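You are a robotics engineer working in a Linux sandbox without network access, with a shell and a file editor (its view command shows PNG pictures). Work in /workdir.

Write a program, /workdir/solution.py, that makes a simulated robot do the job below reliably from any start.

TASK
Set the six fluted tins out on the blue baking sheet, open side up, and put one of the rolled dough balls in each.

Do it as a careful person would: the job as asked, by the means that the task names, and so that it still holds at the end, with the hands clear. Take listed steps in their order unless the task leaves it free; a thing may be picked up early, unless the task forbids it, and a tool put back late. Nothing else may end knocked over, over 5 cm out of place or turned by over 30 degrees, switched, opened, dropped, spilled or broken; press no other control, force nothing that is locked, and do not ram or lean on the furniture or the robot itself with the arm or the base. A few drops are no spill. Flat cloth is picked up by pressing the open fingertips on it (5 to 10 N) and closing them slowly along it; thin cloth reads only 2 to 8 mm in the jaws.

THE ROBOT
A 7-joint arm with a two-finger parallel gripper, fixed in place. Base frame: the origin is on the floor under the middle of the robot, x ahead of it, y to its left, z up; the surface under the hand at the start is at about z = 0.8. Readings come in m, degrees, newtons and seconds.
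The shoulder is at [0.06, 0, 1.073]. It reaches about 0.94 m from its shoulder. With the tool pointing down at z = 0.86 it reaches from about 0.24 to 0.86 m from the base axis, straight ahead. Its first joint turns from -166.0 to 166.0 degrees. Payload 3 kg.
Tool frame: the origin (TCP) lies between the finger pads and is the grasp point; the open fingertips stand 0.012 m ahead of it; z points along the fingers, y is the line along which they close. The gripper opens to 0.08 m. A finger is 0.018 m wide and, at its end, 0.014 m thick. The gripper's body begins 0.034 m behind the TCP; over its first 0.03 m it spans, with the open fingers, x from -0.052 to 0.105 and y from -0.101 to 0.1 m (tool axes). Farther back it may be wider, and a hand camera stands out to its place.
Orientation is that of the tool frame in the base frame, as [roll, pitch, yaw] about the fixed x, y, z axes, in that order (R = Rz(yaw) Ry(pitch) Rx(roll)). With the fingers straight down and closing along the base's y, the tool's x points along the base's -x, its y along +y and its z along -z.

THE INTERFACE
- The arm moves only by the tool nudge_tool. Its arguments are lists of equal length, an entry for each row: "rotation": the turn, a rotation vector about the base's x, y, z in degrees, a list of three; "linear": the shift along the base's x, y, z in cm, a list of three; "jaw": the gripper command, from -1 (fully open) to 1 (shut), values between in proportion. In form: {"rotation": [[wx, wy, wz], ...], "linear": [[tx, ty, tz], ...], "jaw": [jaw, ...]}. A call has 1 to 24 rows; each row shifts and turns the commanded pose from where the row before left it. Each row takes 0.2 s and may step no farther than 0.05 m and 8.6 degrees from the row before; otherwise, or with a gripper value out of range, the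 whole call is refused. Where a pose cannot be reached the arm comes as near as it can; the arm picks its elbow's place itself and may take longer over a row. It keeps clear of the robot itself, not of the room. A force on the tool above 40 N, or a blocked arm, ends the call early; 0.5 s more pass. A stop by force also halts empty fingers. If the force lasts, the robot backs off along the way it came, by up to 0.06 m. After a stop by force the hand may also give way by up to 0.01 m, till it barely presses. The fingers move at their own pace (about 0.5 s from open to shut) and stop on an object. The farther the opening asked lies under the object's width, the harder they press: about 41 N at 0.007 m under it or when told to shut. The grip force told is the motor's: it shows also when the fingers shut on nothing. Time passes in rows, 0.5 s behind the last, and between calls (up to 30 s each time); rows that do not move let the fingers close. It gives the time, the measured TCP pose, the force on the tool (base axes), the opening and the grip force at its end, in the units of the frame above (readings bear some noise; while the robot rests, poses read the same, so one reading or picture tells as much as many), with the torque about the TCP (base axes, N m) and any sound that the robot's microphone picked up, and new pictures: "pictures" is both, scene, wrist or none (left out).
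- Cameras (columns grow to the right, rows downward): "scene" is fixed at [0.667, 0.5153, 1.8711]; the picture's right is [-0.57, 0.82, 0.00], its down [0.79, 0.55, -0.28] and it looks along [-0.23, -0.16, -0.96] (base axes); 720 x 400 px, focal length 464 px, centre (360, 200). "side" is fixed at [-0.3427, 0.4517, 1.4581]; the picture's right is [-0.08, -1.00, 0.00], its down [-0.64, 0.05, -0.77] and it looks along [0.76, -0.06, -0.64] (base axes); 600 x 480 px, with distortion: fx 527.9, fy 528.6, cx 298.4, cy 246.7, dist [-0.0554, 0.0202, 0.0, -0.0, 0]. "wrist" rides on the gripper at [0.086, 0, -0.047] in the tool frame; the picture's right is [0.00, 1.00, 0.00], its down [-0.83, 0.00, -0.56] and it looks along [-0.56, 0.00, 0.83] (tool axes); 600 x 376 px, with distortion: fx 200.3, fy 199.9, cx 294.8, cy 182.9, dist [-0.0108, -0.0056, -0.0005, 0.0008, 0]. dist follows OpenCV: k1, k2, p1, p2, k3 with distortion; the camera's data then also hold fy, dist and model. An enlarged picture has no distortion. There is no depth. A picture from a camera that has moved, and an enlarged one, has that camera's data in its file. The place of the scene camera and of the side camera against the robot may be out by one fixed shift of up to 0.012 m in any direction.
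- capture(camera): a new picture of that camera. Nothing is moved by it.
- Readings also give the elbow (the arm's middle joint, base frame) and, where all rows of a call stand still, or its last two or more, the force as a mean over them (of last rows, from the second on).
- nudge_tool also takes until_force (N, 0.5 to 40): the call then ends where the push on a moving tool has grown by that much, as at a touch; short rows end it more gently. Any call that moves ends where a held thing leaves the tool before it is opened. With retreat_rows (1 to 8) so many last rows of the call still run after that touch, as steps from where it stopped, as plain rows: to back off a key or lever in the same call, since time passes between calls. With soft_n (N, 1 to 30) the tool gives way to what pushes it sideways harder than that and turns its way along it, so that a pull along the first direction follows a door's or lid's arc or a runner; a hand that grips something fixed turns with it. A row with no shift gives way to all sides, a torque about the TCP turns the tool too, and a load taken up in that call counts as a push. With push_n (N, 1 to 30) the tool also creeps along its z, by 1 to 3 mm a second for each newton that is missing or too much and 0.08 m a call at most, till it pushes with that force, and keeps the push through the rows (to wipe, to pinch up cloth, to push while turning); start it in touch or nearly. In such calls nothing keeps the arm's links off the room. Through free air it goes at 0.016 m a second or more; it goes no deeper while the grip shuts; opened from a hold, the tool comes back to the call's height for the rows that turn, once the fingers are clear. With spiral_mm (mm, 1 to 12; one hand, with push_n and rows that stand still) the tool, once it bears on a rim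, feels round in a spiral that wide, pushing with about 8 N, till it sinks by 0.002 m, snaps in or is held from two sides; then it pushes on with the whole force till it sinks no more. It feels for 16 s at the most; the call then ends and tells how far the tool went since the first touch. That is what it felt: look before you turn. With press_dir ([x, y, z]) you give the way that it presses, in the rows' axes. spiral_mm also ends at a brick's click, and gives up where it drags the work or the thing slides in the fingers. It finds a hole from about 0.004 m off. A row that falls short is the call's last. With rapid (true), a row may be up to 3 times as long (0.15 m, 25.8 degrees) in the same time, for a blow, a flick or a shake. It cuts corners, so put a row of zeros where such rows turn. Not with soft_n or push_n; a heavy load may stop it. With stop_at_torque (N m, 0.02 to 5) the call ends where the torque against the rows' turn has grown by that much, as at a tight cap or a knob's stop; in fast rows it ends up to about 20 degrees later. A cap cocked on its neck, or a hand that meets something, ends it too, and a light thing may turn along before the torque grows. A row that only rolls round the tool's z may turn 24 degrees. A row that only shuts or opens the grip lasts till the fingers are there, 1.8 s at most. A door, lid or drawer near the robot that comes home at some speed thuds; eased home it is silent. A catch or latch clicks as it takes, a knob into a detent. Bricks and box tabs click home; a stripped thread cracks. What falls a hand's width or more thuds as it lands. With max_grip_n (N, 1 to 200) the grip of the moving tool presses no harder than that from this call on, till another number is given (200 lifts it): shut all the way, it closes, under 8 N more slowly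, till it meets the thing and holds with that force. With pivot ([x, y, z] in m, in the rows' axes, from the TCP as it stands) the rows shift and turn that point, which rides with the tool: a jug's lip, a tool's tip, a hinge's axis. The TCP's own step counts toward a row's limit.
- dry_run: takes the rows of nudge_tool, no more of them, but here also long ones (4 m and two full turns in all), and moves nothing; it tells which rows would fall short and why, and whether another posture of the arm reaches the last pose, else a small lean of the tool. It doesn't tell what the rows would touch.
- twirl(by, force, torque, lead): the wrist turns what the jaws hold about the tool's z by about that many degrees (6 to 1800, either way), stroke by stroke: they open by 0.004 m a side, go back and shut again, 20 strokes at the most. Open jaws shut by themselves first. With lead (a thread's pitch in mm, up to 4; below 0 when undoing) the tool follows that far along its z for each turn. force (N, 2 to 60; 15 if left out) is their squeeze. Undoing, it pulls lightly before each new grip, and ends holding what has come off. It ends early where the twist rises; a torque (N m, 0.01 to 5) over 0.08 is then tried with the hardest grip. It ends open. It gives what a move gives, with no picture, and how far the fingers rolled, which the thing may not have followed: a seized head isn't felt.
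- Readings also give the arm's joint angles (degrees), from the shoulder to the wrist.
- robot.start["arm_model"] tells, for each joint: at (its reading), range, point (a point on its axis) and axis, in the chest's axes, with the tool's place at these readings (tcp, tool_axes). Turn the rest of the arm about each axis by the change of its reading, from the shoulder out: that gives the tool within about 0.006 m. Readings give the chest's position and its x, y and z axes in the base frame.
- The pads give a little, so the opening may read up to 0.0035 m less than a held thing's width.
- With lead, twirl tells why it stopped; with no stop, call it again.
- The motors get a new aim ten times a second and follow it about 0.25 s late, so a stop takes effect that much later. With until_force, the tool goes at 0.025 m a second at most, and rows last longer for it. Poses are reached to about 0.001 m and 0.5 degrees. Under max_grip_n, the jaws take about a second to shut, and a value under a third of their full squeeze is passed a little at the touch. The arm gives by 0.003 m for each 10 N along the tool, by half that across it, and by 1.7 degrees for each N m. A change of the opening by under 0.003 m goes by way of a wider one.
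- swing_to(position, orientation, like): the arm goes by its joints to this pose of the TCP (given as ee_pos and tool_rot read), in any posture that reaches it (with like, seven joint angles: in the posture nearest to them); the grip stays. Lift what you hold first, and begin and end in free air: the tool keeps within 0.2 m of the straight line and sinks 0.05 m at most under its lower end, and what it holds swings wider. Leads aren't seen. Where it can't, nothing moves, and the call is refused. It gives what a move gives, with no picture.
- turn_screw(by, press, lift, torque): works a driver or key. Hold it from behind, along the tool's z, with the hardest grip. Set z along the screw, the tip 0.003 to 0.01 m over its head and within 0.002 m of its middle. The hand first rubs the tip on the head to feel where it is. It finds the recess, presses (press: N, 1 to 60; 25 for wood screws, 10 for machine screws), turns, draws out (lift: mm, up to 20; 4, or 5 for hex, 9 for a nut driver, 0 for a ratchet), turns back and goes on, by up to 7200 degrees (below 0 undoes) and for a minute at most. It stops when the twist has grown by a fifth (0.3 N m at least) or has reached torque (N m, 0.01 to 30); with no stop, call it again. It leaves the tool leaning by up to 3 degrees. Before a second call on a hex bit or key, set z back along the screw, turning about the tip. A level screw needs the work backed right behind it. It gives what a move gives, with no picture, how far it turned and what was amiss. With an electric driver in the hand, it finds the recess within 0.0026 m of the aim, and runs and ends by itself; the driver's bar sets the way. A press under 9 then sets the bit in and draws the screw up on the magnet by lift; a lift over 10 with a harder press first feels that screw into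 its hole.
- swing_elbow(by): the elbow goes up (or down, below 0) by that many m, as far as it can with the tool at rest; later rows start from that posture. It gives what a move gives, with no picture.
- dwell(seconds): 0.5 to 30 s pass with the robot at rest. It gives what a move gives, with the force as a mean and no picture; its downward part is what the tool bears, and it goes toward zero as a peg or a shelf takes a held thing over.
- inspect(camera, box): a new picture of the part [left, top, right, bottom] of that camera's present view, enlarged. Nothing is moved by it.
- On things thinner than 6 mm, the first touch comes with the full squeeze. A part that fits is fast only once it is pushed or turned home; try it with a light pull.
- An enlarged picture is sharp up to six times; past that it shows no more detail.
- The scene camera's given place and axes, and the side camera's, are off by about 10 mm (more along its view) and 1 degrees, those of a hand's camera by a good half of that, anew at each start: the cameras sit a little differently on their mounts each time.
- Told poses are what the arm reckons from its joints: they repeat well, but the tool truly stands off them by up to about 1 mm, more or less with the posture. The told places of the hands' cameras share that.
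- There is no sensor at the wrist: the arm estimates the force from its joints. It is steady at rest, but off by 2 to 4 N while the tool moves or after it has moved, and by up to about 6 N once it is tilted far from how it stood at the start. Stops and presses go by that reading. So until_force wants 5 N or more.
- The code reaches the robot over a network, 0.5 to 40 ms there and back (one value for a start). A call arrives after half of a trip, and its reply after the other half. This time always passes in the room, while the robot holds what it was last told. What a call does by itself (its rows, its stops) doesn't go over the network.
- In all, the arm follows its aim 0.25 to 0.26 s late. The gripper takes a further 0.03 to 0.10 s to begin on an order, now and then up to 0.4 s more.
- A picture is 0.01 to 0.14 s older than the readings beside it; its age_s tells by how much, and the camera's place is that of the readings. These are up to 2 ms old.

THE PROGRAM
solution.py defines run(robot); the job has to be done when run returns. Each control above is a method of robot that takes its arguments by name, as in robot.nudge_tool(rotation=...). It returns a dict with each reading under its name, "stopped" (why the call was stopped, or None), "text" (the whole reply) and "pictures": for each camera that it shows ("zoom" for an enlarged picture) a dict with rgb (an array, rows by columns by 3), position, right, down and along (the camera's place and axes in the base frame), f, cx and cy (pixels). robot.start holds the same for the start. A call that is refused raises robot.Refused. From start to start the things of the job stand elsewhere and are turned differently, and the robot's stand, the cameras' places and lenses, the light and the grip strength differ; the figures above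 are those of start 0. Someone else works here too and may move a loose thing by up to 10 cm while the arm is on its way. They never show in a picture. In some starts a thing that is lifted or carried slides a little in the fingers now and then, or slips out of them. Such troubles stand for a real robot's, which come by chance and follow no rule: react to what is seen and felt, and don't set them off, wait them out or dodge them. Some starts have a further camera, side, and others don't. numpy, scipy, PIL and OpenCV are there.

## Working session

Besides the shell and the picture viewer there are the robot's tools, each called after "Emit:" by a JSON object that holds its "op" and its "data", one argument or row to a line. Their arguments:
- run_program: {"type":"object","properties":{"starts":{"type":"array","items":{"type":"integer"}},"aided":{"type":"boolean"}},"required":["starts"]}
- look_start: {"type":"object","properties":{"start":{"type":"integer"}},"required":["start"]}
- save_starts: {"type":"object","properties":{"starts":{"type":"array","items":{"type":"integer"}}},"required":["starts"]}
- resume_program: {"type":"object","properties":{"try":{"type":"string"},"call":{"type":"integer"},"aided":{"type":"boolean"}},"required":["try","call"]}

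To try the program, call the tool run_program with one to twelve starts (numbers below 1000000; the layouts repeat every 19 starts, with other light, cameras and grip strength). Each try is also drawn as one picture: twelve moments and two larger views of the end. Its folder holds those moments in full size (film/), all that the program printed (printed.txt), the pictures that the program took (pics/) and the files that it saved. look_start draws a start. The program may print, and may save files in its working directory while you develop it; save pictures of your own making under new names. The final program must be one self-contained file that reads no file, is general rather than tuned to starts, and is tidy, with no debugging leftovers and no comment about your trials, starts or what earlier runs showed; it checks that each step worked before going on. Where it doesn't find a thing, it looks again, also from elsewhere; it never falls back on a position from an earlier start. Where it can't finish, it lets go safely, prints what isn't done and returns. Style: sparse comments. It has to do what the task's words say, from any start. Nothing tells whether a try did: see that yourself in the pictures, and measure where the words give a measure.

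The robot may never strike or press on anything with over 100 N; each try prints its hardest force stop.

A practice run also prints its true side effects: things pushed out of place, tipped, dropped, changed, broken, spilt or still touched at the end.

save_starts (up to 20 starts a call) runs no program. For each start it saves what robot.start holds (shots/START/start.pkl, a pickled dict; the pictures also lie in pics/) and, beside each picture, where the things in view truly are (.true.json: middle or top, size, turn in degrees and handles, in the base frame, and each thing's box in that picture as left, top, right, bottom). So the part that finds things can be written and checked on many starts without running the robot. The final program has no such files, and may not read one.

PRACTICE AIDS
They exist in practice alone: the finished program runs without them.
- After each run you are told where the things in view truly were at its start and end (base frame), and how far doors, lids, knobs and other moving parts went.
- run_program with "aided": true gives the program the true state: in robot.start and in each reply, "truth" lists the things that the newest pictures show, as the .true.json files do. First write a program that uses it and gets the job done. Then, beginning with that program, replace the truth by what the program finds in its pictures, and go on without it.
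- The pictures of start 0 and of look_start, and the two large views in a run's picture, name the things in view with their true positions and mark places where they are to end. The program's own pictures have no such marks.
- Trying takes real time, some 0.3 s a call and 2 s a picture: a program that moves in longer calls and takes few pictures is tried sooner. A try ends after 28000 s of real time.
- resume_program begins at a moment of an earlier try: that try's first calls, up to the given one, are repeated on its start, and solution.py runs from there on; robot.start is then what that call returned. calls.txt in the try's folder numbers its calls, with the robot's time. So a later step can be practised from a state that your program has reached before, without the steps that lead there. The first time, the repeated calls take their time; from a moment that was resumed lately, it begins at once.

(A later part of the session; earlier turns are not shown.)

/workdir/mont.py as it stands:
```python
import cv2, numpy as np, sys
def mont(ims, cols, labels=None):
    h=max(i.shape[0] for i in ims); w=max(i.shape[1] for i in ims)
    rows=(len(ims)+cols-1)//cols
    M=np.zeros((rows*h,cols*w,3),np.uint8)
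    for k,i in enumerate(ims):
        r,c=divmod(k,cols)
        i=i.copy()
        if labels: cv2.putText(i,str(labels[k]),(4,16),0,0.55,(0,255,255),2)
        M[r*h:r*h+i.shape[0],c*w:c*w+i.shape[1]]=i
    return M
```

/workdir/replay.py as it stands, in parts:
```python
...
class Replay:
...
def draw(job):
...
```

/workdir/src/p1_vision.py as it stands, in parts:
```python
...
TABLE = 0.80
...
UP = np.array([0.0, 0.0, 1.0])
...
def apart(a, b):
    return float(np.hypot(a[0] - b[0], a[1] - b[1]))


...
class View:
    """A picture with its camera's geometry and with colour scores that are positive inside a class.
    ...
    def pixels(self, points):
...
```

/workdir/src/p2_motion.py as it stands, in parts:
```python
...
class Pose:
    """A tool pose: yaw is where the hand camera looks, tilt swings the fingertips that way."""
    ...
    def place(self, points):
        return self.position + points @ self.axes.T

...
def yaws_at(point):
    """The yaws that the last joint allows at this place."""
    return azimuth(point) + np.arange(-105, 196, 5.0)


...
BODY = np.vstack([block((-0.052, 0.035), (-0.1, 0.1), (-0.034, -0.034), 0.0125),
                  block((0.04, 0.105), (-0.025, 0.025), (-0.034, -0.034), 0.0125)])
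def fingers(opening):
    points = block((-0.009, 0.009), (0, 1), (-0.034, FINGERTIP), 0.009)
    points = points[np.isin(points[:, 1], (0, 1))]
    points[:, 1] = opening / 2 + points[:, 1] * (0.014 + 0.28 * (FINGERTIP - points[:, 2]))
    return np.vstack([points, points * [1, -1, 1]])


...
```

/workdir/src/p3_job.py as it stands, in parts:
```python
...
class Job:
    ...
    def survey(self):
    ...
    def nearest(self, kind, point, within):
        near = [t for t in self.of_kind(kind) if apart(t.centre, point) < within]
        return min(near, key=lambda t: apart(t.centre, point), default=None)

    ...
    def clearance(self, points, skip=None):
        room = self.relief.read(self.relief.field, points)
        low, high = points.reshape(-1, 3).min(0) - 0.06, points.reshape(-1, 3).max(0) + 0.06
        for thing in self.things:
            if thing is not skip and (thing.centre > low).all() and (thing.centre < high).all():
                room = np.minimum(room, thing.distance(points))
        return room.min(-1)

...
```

```bash
cd /workdir && for s in 59 63 71; do echo == $s; grep -v '^  #' runs/012_start$s/log.txt | grep -v '^observe\|ball\[' | cut -c1-130 | awk 'NR<=9 || /move_tin \[1\]/{f++} NR<=9{print} f>9&&f<12&&n++<9{print}'; done; echo == 64;  grep -v '^  #' runs/012_start64/log.txt | grep -v '^observe\|^      ball\[' | cut -c1-150 | head -48
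```

```text
== 59
survey
look_at [0.4978, -0.6494, 0.8268]
     new tin[0.4917, -0.6474, 0.8295] r=0.0318 lean=1 n=1
   mount [-0.0062, -0.0008, -0.0086, -0.0065, 0.0092, 0.009] sheet [0.0912, -0.6991, 0.804] [0.1697, 0.1177]
      tin[0.3012, -0.5843, 0.8308] r=0.0317 lean=1 n=6
      tin[0.3598, -0.5256, 0.8306] r=0.0318 lean=1 n=4
      tin[0.4135, -0.7178, 0.8307] r=0.0315 lean=1 n=3
      tin[0.2384, -0.6523, 0.8272] r=0.0319 lean=12 n=6
      tin[0.2234, -0.5024, 0.8228] r=0.0318 lean=0 n=5
move_tin [1]
look_at [0.2234, -0.5025, 0.823] 0.2000
move_tin [1]
look_at [0.2238, -0.5024, 0.8233] 0.2000
== 63
survey
   mount [0.0006, 0.0058, 0.0046, -0.0028, -0.0051, -0.0039] sheet [0.4615, -0.3895, 0.804] [0.1695, 0.1155]
      tin[0.5045, -0.2354, 0.8292] r=0.0315 lean=14 n=5
      tin[0.6938, -0.0835, 0.8311] r=0.0315 lean=2 n=3
      tin[0.694, -0.1773, 0.8309] r=0.0315 lean=2 n=3
      tin[0.545, -0.0778, 0.8318] r=0.0316 lean=2 n=4
      tin[0.4316, -0.1096, 0.8236] r=0.0315 lean=1 n=4
      tin[0.6815, 0.0281, 0.8217] r=0.0315 lean=3 n=1
move_tin [6]
move_tin [1]
look_at [0.6815, 0.0281, 0.8217] 0.2000
move_tin [1]
look_at [0.679, 0.0282, 0.8243] 0.2000
== 71
survey
   mount [-0.0044, -0.0005, 0.0041, 0.001, 0.0016, 0.0008] sheet [0.7012, 0.1641, 0.804] [0.1697, 0.1172]
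      tin[0.5892, 0.3603, 0.83] r=0.0316 lean=1 n=5
      tin[0.5276, 0.4313, 0.83] r=0.0316 lean=1 n=5
      tin[0.6342, 0.4457, 0.8302] r=0.0314 lean=2 n=5
      tin[0.501, 0.2904, 0.822] r=0.0316 lean=1 n=3
      tin[0.7045, 0.3651, 0.822] r=0.0316 lean=1 n=5
      tin[0.6611, 0.5473, 0.8287] r=0.0316 lean=2 n=2
move_tin [6]
move_tin [1]
look_at [0.501, 0.2904, 0.822] 0.2000
move_tin [1]
look_at [0.5012, 0.2902, 0.8222] 0.2000
== 64
survey
   mount [-0.0027, -0.0045, -0.0052, 0.0038, 0.0047, -0.0053] sheet [0.6676, 0.1267, 0.804] [0.1696, 0.117]
      tin[0.6228, 0.3746, 0.8315] r=0.0317 lean=3 n=5
      tin[0.5381, 0.3529, 0.8313] r=0.0318 lean=3 n=5
      tin[0.5893, 0.4641, 0.831] r=0.0318 lean=2 n=3
      tin[0.5952, 0.2584, 0.8273] r=0.0318 lean=11 n=5
      tin[0.686, 0.4354, 0.8315] r=0.0317 lean=3 n=4
      tin[0.3231, 0.324, 0.8217] r=0.0317 lean=1 n=2
move_tin [6]
pick_and_place_tin tin[0.5381, 0.353, 0.8313] r=0.0318 lean=2 n=6 pose[0.5381, 0.353, 0.8273] yaw=-44 rel=-80 tilt=0 L=0.508 [0.5591, 0.3682, 0.8291]
     new tin[0.635, 0.0194, 0.8262] r=0.0317 lean=4 n=1
move_tin [5]
pick_and_place_tin tin[0.5896, 0.4645, 0.8313] r=0.0317 lean=1 n=5 pose[0.5896, 0.4645, 0.8273] yaw=-44 rel=-85 tilt=0 L=0.617 [0.5633, 0.3714, 0.8287
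     new tin[0.7037, 0.0943, 0.826] r=0.0317 lean=3 n=1
move_tin [4]
pick_and_place_tin tin[0.6229, 0.3748, 0.8314] r=0.0318 lean=2 n=6 pose[0.6229, 0.3748, 0.8274] yaw=-11 rel=-45 tilt=0 L=0.589 [0.5568, 0.3481, 0.828]
     new tin[0.7732, 0.1681, 0.8263] r=0.0317 lean=4 n=1
move_tin [3]
pick_and_place_tin tin[0.3239, 0.3244, 0.8231] r=0.0317 lean=1 n=3 pose[0.3239, 0.3244, 0.8191] yaw=-49 rel=-100 tilt=0 L=0.333 [0.5348, 0.3393, 0.826
     new tin[0.5623, 0.0854, 0.8271] r=0.0317 lean=2 n=1
move_tin [2]
pick_and_place_tin tin[0.686, 0.4353, 0.8311] r=0.0317 lean=2 n=5 pose[0.686, 0.4353, 0.8271] yaw=-20 rel=-55 tilt=0 L=0.675 [0.6406, 0.3469, 0.8294]
move_tin [2]
pick_and_place_tin tin[0.5949, 0.2583, 0.8273] r=0.0318 lean=11 n=6 pose[0.5949, 0.2583, 0.8244] yaw=-9 rel=-35 tilt=-10 L=0.538 [0.6404, 0.3469, 0.82
     new tin[0.6297, 0.1613, 0.8274] r=0.0317 lean=2 n=1
move_tin [1]
pick_and_place_tin tin[0.6867, 0.4353, 0.8306] r=0.0318 lean=2 n=6 pose[0.6867, 0.4353, 0.8266] yaw=-20 rel=-55 tilt=0 L=0.676 [0.686, 0.4352, 0.8311]
move_tin [1]
pick_and_place_tin tin[0.6862, 0.4352, 0.831] r=0.0316 lean=1 n=6 pose[0.6862, 0.4352, 0.827] yaw=-20 rel=-55 tilt=0 L=0.676 [0.6864, 0.4352, 0.8308]
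move_tin [1]
pick_and_place_tin tin[0.6869, 0.4353, 0.8303] r=0.0317 lean=1 n=6 pose[0.6869, 0.4353, 0.8263] yaw=-20 rel=-55 tilt=0 L=0.676 [0.6869, 0.4353, 0.8303
move_tin [1]
pick_and_place_tin tin[0.6869, 0.4354, 0.8303] r=0.0317 lean=1 n=6 pose[0.6869, 0.4354, 0.8263] yaw=-20 rel=-55 tilt=0 L=0.676 [0.6869, 0.4353, 0.8303
move_ball [5]
pick_and_place_ball ball[0.4591, 0.4643, 0.8176] r=0.0284 lean=0 n=5 pose[0.4591, 0.4643, 0.816] yaw=-1 rel=-50 tilt=0 L=0.526 tin[0.6342, 0.0197, 0.8
move_ball [4]
pick_and_place_ball ball[0.4, 0.5155, 0.817] r=0.0294 lean=0 n=5 pose[0.4, 0.5155, 0.816] yaw=7 rel=-50 tilt=0 L=0.532 tin[0.7732, 0.1681, 0.8263] r=0
move_ball [4]
pick_and_place_ball ball[0.3435, 0.475, 0.8146] r=0.0250 lean=0 n=6 pose[0.3435, 0.475, 0.816] yaw=9 rel=-50 tilt=0 L=0.468 tin[0.7732, 0.1681, 0.8263
move_ball [4]
look_at [0.2565, 0.5165, 0.8164] 0.2200
move_ball [4]
look_at [0.3234, 0.5575, 0.8166] 0.2200
move_ball [4]
look_at [0.3205, 0.6224, 0.817] 0.2200
move_ball [4]
pick_and_place_ball ball[0.2312, 0.4468, 0.8167] r=0.0268 lean=0 n=3 pose[0.2312, 0.4468, 0.816] yaw=19 rel=-50 tilt=0 L=0.393 tin[0.7732, 0.1681, 0.8
move_ball [3]
```

```bash
cd /workdir && grep -n -A12 -m1 'pick_and_place_tin tin\[0.686' runs/012_start64/log.txt | cut -c1-190; cat > tmp/d3.py <<'E'
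import sys; sys.path.insert(0,'.')
from replay import *
ims=[]
runs=['012_start59','012_start63','012_start71']
for run in runs:
    R=Replay(run); job=Job(R); job.survey(); ims.append(draw(job)[60:400,100:500])
    k=[k for k,(n,a,r) in enumerate(R.rec) if n=='nudge_tool' and 'wrist' in (r.get('pictures') or {}) and 0.9<r['ee_pos'][2] and k>55][0]
    ims.append(cv2.resize(R.rec[k][2]['pictures']['wrist']['rgb'][:300,120:480,::-1],(400,340)))
cv2.imwrite('tmp/a.png',mont(ims[::2]+ims[1::2],3,runs*2))
E
python3 tmp/d3.py
```

```text
97:pick_and_place_tin tin[0.686, 0.4353, 0.8311] r=0.0317 lean=2 n=5 pose[0.686, 0.4353, 0.8271] yaw=-20 rel=-55 tilt=0 L=0.675 [0.6406, 0.3469, 0.8294]
98-  #49 t=110.1 rows=2 [0.6683, 0.3832, 0.9015] w=0.0770 ff=0.0 F [-1.9, 1.7, 0.3] j7=78 {'pictures': 'wrist'}  OUT OF REACH
99-  #50 t=110.9 rows=2 [0.6683, 0.3831, 0.9014] w=0.0770 ff=0.0 F [-1.6, 1.6, 0.4] j7=78 {}  OUT OF REACH
100-  #51 t=111.6 rows=19 [0.6694, 0.3826, 0.9004] w=0.0770 ff=0.1 F [-1.8, 1.8, 1.1] j7=78 {'until_force': 7}  OUT OF REACH
101-  #52 t=112.3 rows=2 [0.6693, 0.3826, 0.9004] w=0.0770 ff=0.0 F [-2.2, 1.6, 1.1] j7=78 {'pictures': 'wrist'}  OUT OF REACH
102-observe
103-move_tin [2]
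104-  #53 t=114.6 rows=4 [0.594, 0.259, 0.8925] w=0.0770 ff=0.1 F [0.5, 2.3, 1.2] j7=74 {'pictures': 'wrist'}  
105-observe
106-pick_and_place_tin tin[0.5949, 0.2583, 0.8273] r=0.0318 lean=11 n=6 pose[0.5949, 0.2583, 0.8244] yaw=-9 rel=-35 tilt=-10 L=0.538 [0.6404, 0.3469, 0.8293]
107-  #54 t=115.7 rows=1 [0.5956, 0.258, 0.8583] w=0.0770 ff=0.2 F [-1.1, 1.7, 2.9] j7=73 {}  
108-  #55 t=117.7 rows=7 [0.595, 0.2581, 0.8253] w=0.0770 ff=0.1 F [-0.8, 2.0, 1.4] j7=73 {'until_force': 7}  
109-  #56 t=119.2 rows=1 [0.5951, 0.2581, 0.8251] w=0.0605 ff=14.1 F [-0.8, 2.1, 1.5] j7=73 {'max_grip_n': 15}  
```

View /workdir/tmp/a.png

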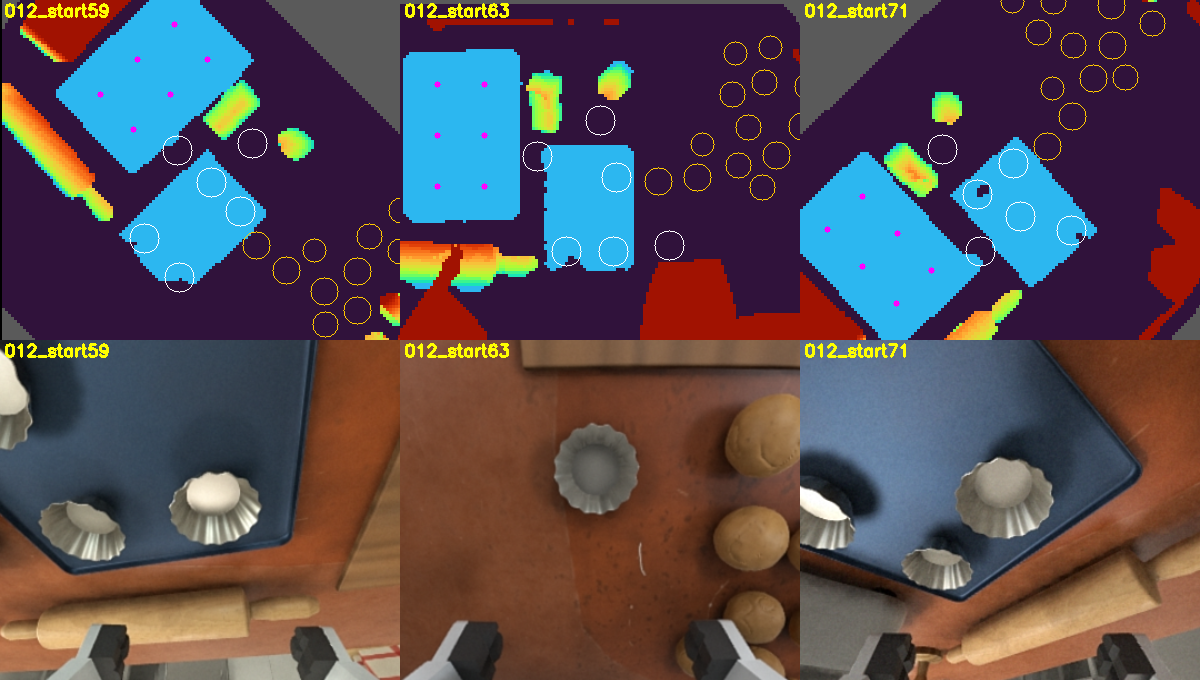

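```bash
cd /workdir && python3 - <<'E'
import pickle,numpy as np
rec=pickle.load(open('runs/012_start64/rec.pkl','rb'))
for k in range(1,75):
    n,a,r=rec[k]
    if n=='nudge_tool' and ('wrist' in (r.get('pictures') or {}) or k in(49,50)) and (k>26 and k<54): print(k,r['ee_pos'],r['joint angles'])
print(rec[48][2]['text'][-600:]); print(rec[50][2]['text'][-500:])
E
```

```text
27 [0.7032, 0.0936, 0.8904] [43.0, 37.0, -39.0, 103.4, 29.3, 49.8, 31.8]
28 [0.6232, 0.3743, 0.8955] [59.0, 37.9, -29.8, 96.0, 22.6, 52.5, 31.7]
33 [0.772, 0.169, 0.8779] [42.9, 54.1, -42.0, 78.5, 38.8, 61.6, 86.0]
37 [0.7719, 0.1686, 0.8907] [42.6, 52.7, -41.6, 78.4, 36.6, 62.3, 87.1]
38 [0.3235, 0.3228, 0.8858] [96.5, -2.3, -46.3, 153.2, -3.7, 28.6, 102.7]
43 [0.563, 0.0849, 0.8781] [128.0, -25.5, -120.1, 132.9, -33.8, 40.1, 53.2]
47 [0.5629, 0.0842, 0.8906] [125.0, -24.5, -116.7, 133.0, -33.2, 41.4, 53.1]
48 [0.6682, 0.3829, 0.9004] [163.6, -83.1, -92.7, 82.3, -86.7, 87.5, 77.6]
49 [0.6683, 0.3832, 0.9015] [163.5, -83.0, -92.7, 82.4, -86.8, 87.5, 77.6]
50 [0.6683, 0.3831, 0.9014] [163.5, -83.0, -92.7, 82.4, -86.8, 87.5, 77.6]
52 [0.6693, 0.3826, 0.9004] [163.5, -84.2, -91.7, 82.2, -88.0, 88.3, 77.5]
53 [0.594, 0.259, 0.8925] [140.1, -83.2, -90.9, 104.8, -74.0, 90.2, 73.6]
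t: 109.0
ee_pos: [0.6682, 0.3829, 0.9004]
tool_rot: [-179.9, 4.0, 168.1]
contact_force: [-1.5, 1.9, 0.4]
torque: [-0.38, -0.19, 0.04]
width: 0.077
finger_force: 0.1
joint angles: [163.6, -83.1, -92.7, 82.3, -86.7, 87.5, 77.6]
elbow: [0.385, -0.0099, 1.107]
out of reach, approached as far as the arm can: row 8 (row 8: joint 1 at its end (1 is at the shoulder); short by 0.014 m and 0.0 degrees)
joints allow a turn about the tool's z of: [40.0, -280.0]
chest position: [0.0, -0.0001, 1.0731]
chest axes: [[1.0, -0.0001, -0.0001], [0.0001, 1.0, 0.0], [0.0001, 0.0, 1.0]]
4.1, 168.2]
contact_force: [-1.6, 1.6, 0.4]
torque: [-0.3, -0.2, -0.02]
width: 0.077
finger_force: 0.0
joint angles: [163.5, -83.0, -92.7, 82.4, -86.8, 87.5, 77.6]
elbow: [0.3851, -0.0101, 1.1081]
out of reach, approached as far as the arm can: row 1 (row 1: joint 1 at its end (1 is at the shoulder); short by 0.034 m and 5.0 degrees)
joints allow a turn about the tool's z of: [40.0, -280.0]
chest position: [-0.0001, -0.0001, 1.0731]
chest axes: [[1.0, 0.0, 0.0], [0.0, 1.0, 0.0], [0.0, 0.0, 1.0]]
```

```bash
cd /workdir && cat > tmp/d4.py <<'E'
import sys,glob; sys.path.insert(0,'.')
from replay import *
for f in sorted(glob.glob('runs/012*')):
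    rec=pickle.load(open(f+'/rec.pkl','rb')); J=np.array([r['joint angles'] for n,a,r in rec if 'joint angles' in r])
    print(f[-2:],'j2',J[:,1].min(),'j3',J[:,2].min(),J[:,2].max(),'j5',J[:,4].min(),J[:,4].max(),end=' | ')
print()
ims=[]
for run,c in (('012_start59',(0.2234,-0.5024)),('012_start71',(0.501,0.2904))):
    R=Replay(run); job=Job(R); job.survey(); tin=job.nearest('tin',c,0.03)
    job.things=[tin]
    best=[]
    for tilt in np.arange(-35,26,5.):
        P=[Pose(tin.centre-0.004*UP,y,tilt) for y in yaws_at(tin.centre)]
        b=job.clearance(np.array([p.place(BODY) for p in P]),tin); t=job.clearance(np.array([p.place(fingers(0.077)) for p in P]),tin)
        k=np.argmax(np.minimum(b,t+0.004)); best.append((int(tilt),int(P[k].yaw),round(b[k]*1000),round(t[k]*1000)))
    print(best)
    i,j=((tin.centre-job.relief.corner)[:2]/job.relief.STEP).round().astype(int)
    H=np.maximum(job.relief.heights[i-22:i+23:2,j-22:j+23:2]-TABLE,0)
    if run.endswith('59'):
        for r in H: 
            if r.max()>0: print(' '.join('%2d'%round(x*1000) if x else ' .' for x in r))
    for k,(n,a,r) in enumerate(R.rec):
        p=(r.get('pictures') or {}).get('wrist')
        if p and k>0 and p['position'][2]<0.96:
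            v=View(p,job.grey,0,job.mount); px=v.pixels(tin.centre)
            if 0.1<apart(v.origin,tin.centre)<0.3 and 90<px[0]<510 and 60<px[1]<300 and len(ims)<8 and (len(ims)<4 or run.endswith('71')):
                x,y=int(px[0]),int(px[1]); im=cv2.copyMakeBorder(p['rgb'][...,::-1],100,100,100,100,0)[y:y+200,x:x+200]
                ims.append(cv2.resize(im,(400,400),interpolation=cv2.INTER_CUBIC))
cv2.imwrite('tmp/a.png',mont(ims,4,['']*len(ims)))
E
python3 tmp/d4.py
```

```text
58 j2 -12.5 j3 -75.7 16.3 j5 -16.1 41.7 | 59 j2 -23.7 j3 -35.0 32.6 j5 -23.8 30.7 | 60 j2 -6.1 j3 -65.8 5.4 j5 -18.2 41.3 | 61 j2 -16.0 j3 -24.7 29.4 j5 -42.8 20.8 | 62 j2 -17.1 j3 -81.7 0.3 j5 -18.1 37.5 | 63 j2 -22.8 j3 -144.8 -44.9 j5 -34.5 81.5 | 64 j2 -98.8 j3 -140.4 6.1 j5 -99.1 55.8 | 65 j2 -32.1 j3 -53.3 3.2 j5 -13.2 46.1 | 67 j2 -4.3 j3 -38.9 12.7 j5 -30.6 29.3 | 71 j2 -1.7 j3 -38.3 14.1 j5 -20.9 30.3 | 72 j2 -22.6 j3 -61.6 7.9 j5 -30.1 33.2 | 75 j2 -27.5 j3 -32.0 30.5 j5 -20.9 22.0 | 
[(-35, -6, -3, -6), (-30, -6, -3, -6), (-25, -6, -4, -6), (-20, -11, -4, -8), (-15, -6, -4, -6), (-10, -136, -3, 12), (-5, -131, 1, 18), (0, -131, 0, 19), (5, -131, -1, 18), (10, -126, -4, 20), (15, -126, -4, 17), (20, -126, -5, 15), (25, -176, -5, -7)]
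 .  .  .  .  .  .  .  .  . 29 17  .  .  .  .  .  .  .  .  .  .  .  .
 .  .  .  .  .  .  . 23 29 35 29 17  .  .  .  .  .  .  .  .  .  .  .
 .  .  .  .  .  . 17 29 41 47 41 29  .  .  .  .  .  .  .  .  .  .  .
 .  .  .  .  .  . 29 41 47 59 53 35 23  .  .  .  .  .  .  .  .  .  .
 .  .  .  .  . 29 41 47 59 59 47 29  .  .  .  .  .  .  .  .  .  .  .
 .  .  .  . 29 35 47 53 59 41 29  .  .  .  .  .  .  .  .  .  .  .  .
 .  .  . 23 41 47 59 59 41 23  .  .  .  .  .  .  .  .  .  .  .  .  .
 .  .  .  . 35 59 59 47 35  .  .  .  .  .  .  .  .  .  .  .  .  .  .
 .  .  .  .  . 35 41 29  .  .  .  .  .  .  .  . 29 35 35 23  .  .  .
 .  .  .  .  .  . 17  .  .  .  .  .  .  .  .  . 59 53 41 35 23  .  .
 .  .  .  .  .  .  .  .  .  .  .  .  .  .  .  . 71 59 53 41 29 17  .
 .  .  .  .  .  .  .  .  .  .  .  .  .  .  .  . 65 59 47 35 29  .  .
 .  .  .  .  .  .  .  .  .  .  .  .  .  .  .  .  . 47 35 29  .  .  .
[(-35, 78, -4, -10), (-30, 83, -6, -8), (-25, 83, -5, -7), (-20, 173, -5, -2), (-15, 173, -4, -1), (-10, 168, -2, 3), (-5, -46, -1, 19), (0, -51, 1, 15), (5, -46, 0, 19), (10, -46, -2, 18), (15, -46, -5, 17), (20, -41, -6, 18), (25, -41, -6, 15)]
```

View /workdir/tmp/a.png

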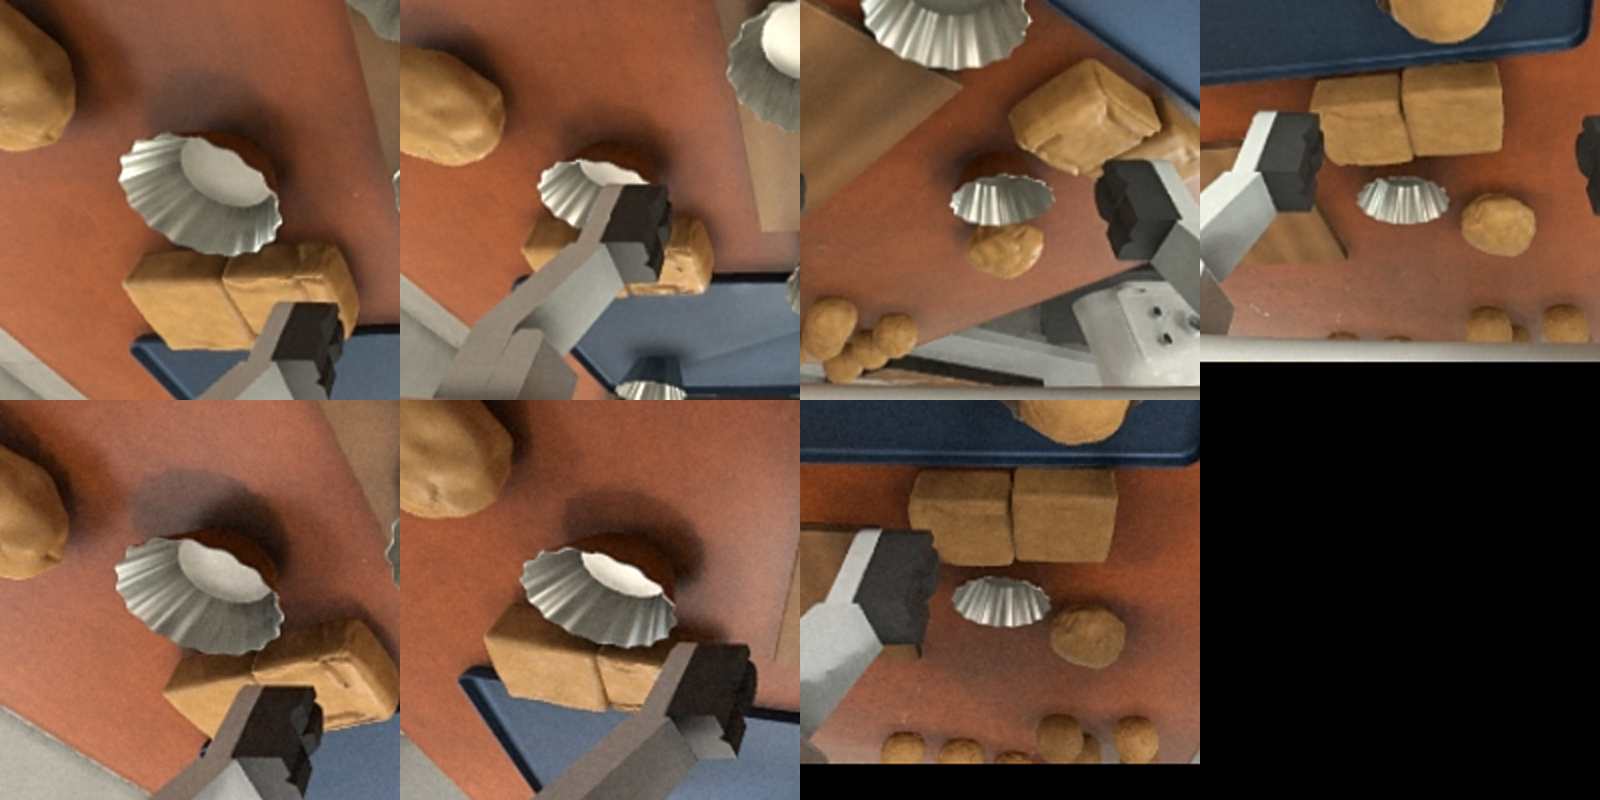

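```bash
cd /workdir && ls -la src solution.py tmp/a.png
```

```text
-rw-r--r-- 1 agent agent   51472 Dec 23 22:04 solution.py
-rw-r--r-- 1 agent agent 1350500 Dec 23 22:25 tmp/a.png

src:
total 68
drwxr-xr-x 2 agent agent  4096 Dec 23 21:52 .
drwxr-xr-x 8 agent agent  4096 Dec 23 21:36 ..
-rw-r--r-- 1 agent agent  2945 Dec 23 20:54 dev.py
-rw-r--r-- 1 agent agent  2796 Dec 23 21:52 exp1.py
-rw-r--r-- 1 agent agent 18936 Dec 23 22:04 p1_vision.py
-rw-r--r-- 1 agent agent  5342 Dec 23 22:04 p2_motion.py
-rw-r--r-- 1 agent agent 24249 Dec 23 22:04 p3_job.py
```

```bash
cd /workdir && python3 - <<'E'
import json,glob,pickle,numpy as np,collections
extra=0; names=collections.Counter()
for d in sorted(glob.glob('shots/*')):
    L={}
    for f in glob.glob(d+'/pics/*.true.json'):
        x=json.load(open(f)); L[f.split('_')[-1][:4]]=x if isinstance(x,list) else x.get('things')
    allb={tuple(t['middle']) for l in L.values() for t in l if 'dough' in t['name'] and 'middle' in t}
    for l in L.values(): names.update(t['name'] for t in l)
    st=pickle.load(open(d+'/start.pkl','rb'))
    print(d[6:],len(allb),[len(l) for l in L.values()],round(st['joint angles'][2]),end=' | ')
print(names)
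E
```

```text
0 0 [16, 16, 16] 1 | 1 0 [16, 16, 16] 1 | 10 0 [16, 16, 16] 2 | 1000 0 [16, 16, 16] -1 | 1001 0 [16, 16, 16] -16 | 1002 0 [16, 16, 16] 10 | 1003 0 [16, 16, 16] 1 | 1004 0 [16, 16, 16] -1 | 1005 0 [16, 16, 16] 0 | 1006 0 [16, 16, 16] 0 | 1007 0 [16, 16, 16] 11 | 1008 0 [16, 16, 16] 0 | 1009 0 [16, 16, 16] -5 | 1010 0 [16, 16, 16] 1 | 1011 0 [16, 16, 16] 1 | 1012 0 [16, 16, 16] 0 | 1013 0 [16, 16, 16] 0 | 1014 0 [16, 16, 16] 2 | 1015 0 [16, 16, 16] 0 | 11 0 [16, 16, 16] -1 | 12 0 [16, 16, 16] -8 | 13 0 [16, 16, 16] 1 | 14 0 [16, 16, 16] -2 | 15 0 [16, 16, 16] 6 | 16 0 [16, 16, 16] -1 | 17 0 [16, 16, 16] 51 | 18 0 [16, 16, 16] 1 | 19 0 [16, 16, 16] 0 | 2 0 [16, 16, 16] -17 | 23 0 [16, 16, 16] 0 | 3 0 [16, 16, 16] 4 | 38 0 [16, 16, 16] 40 | 4 0 [16, 16, 16] 0 | 42 0 [16, 16, 16] 6 | 5 0 [16, 16, 16] 3 | 6 0 [16, 16, 16] 2 | 7 0 [16, 16, 16] 0 | 8 0 [16, 16, 16] 1 | 9 0 [16, 16, 16] 1 | Counter({'dough ball': 1053, 'fluted tin': 702, 'blue baking sheet': 117})
```

```bash
cd /workdir && python3 - <<'E'
import json,glob
x=json.load(open('shots/0/pics/000_wrist.true.json')); L=x if isinstance(x,list) else x.get('things')
print(type(x), list(x)[:6] if isinstance(x,dict) else '', L[-1])
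n=0
for d in sorted(glob.glob('shots/*')):
    S=[]
    for f in glob.glob(d+'/pics/*.true.json'):
        x=json.load(open(f)); l=x if isinstance(x,list) else x.get('things')
        S.append({json.dumps({k:v for k,v in t.items() if k!='box'},sort_keys=True) for t in l})
    n+=len(set.union(*S))>16
print('starts whose cameras list different things:',n)
E
```

```text
<class 'dict'> ['time_s', 'things'] {'name': 'dough ball', 'centre': [0.176, 0.663, 0.82], 'corners': [[0.201, 0.675, 0.821], [0.171, 0.691, 0.816], [0.151, 0.657, 0.815], [0.189, 0.638, 0.821]], 'top_z': 0.841}
starts whose cameras list different things: 0
```

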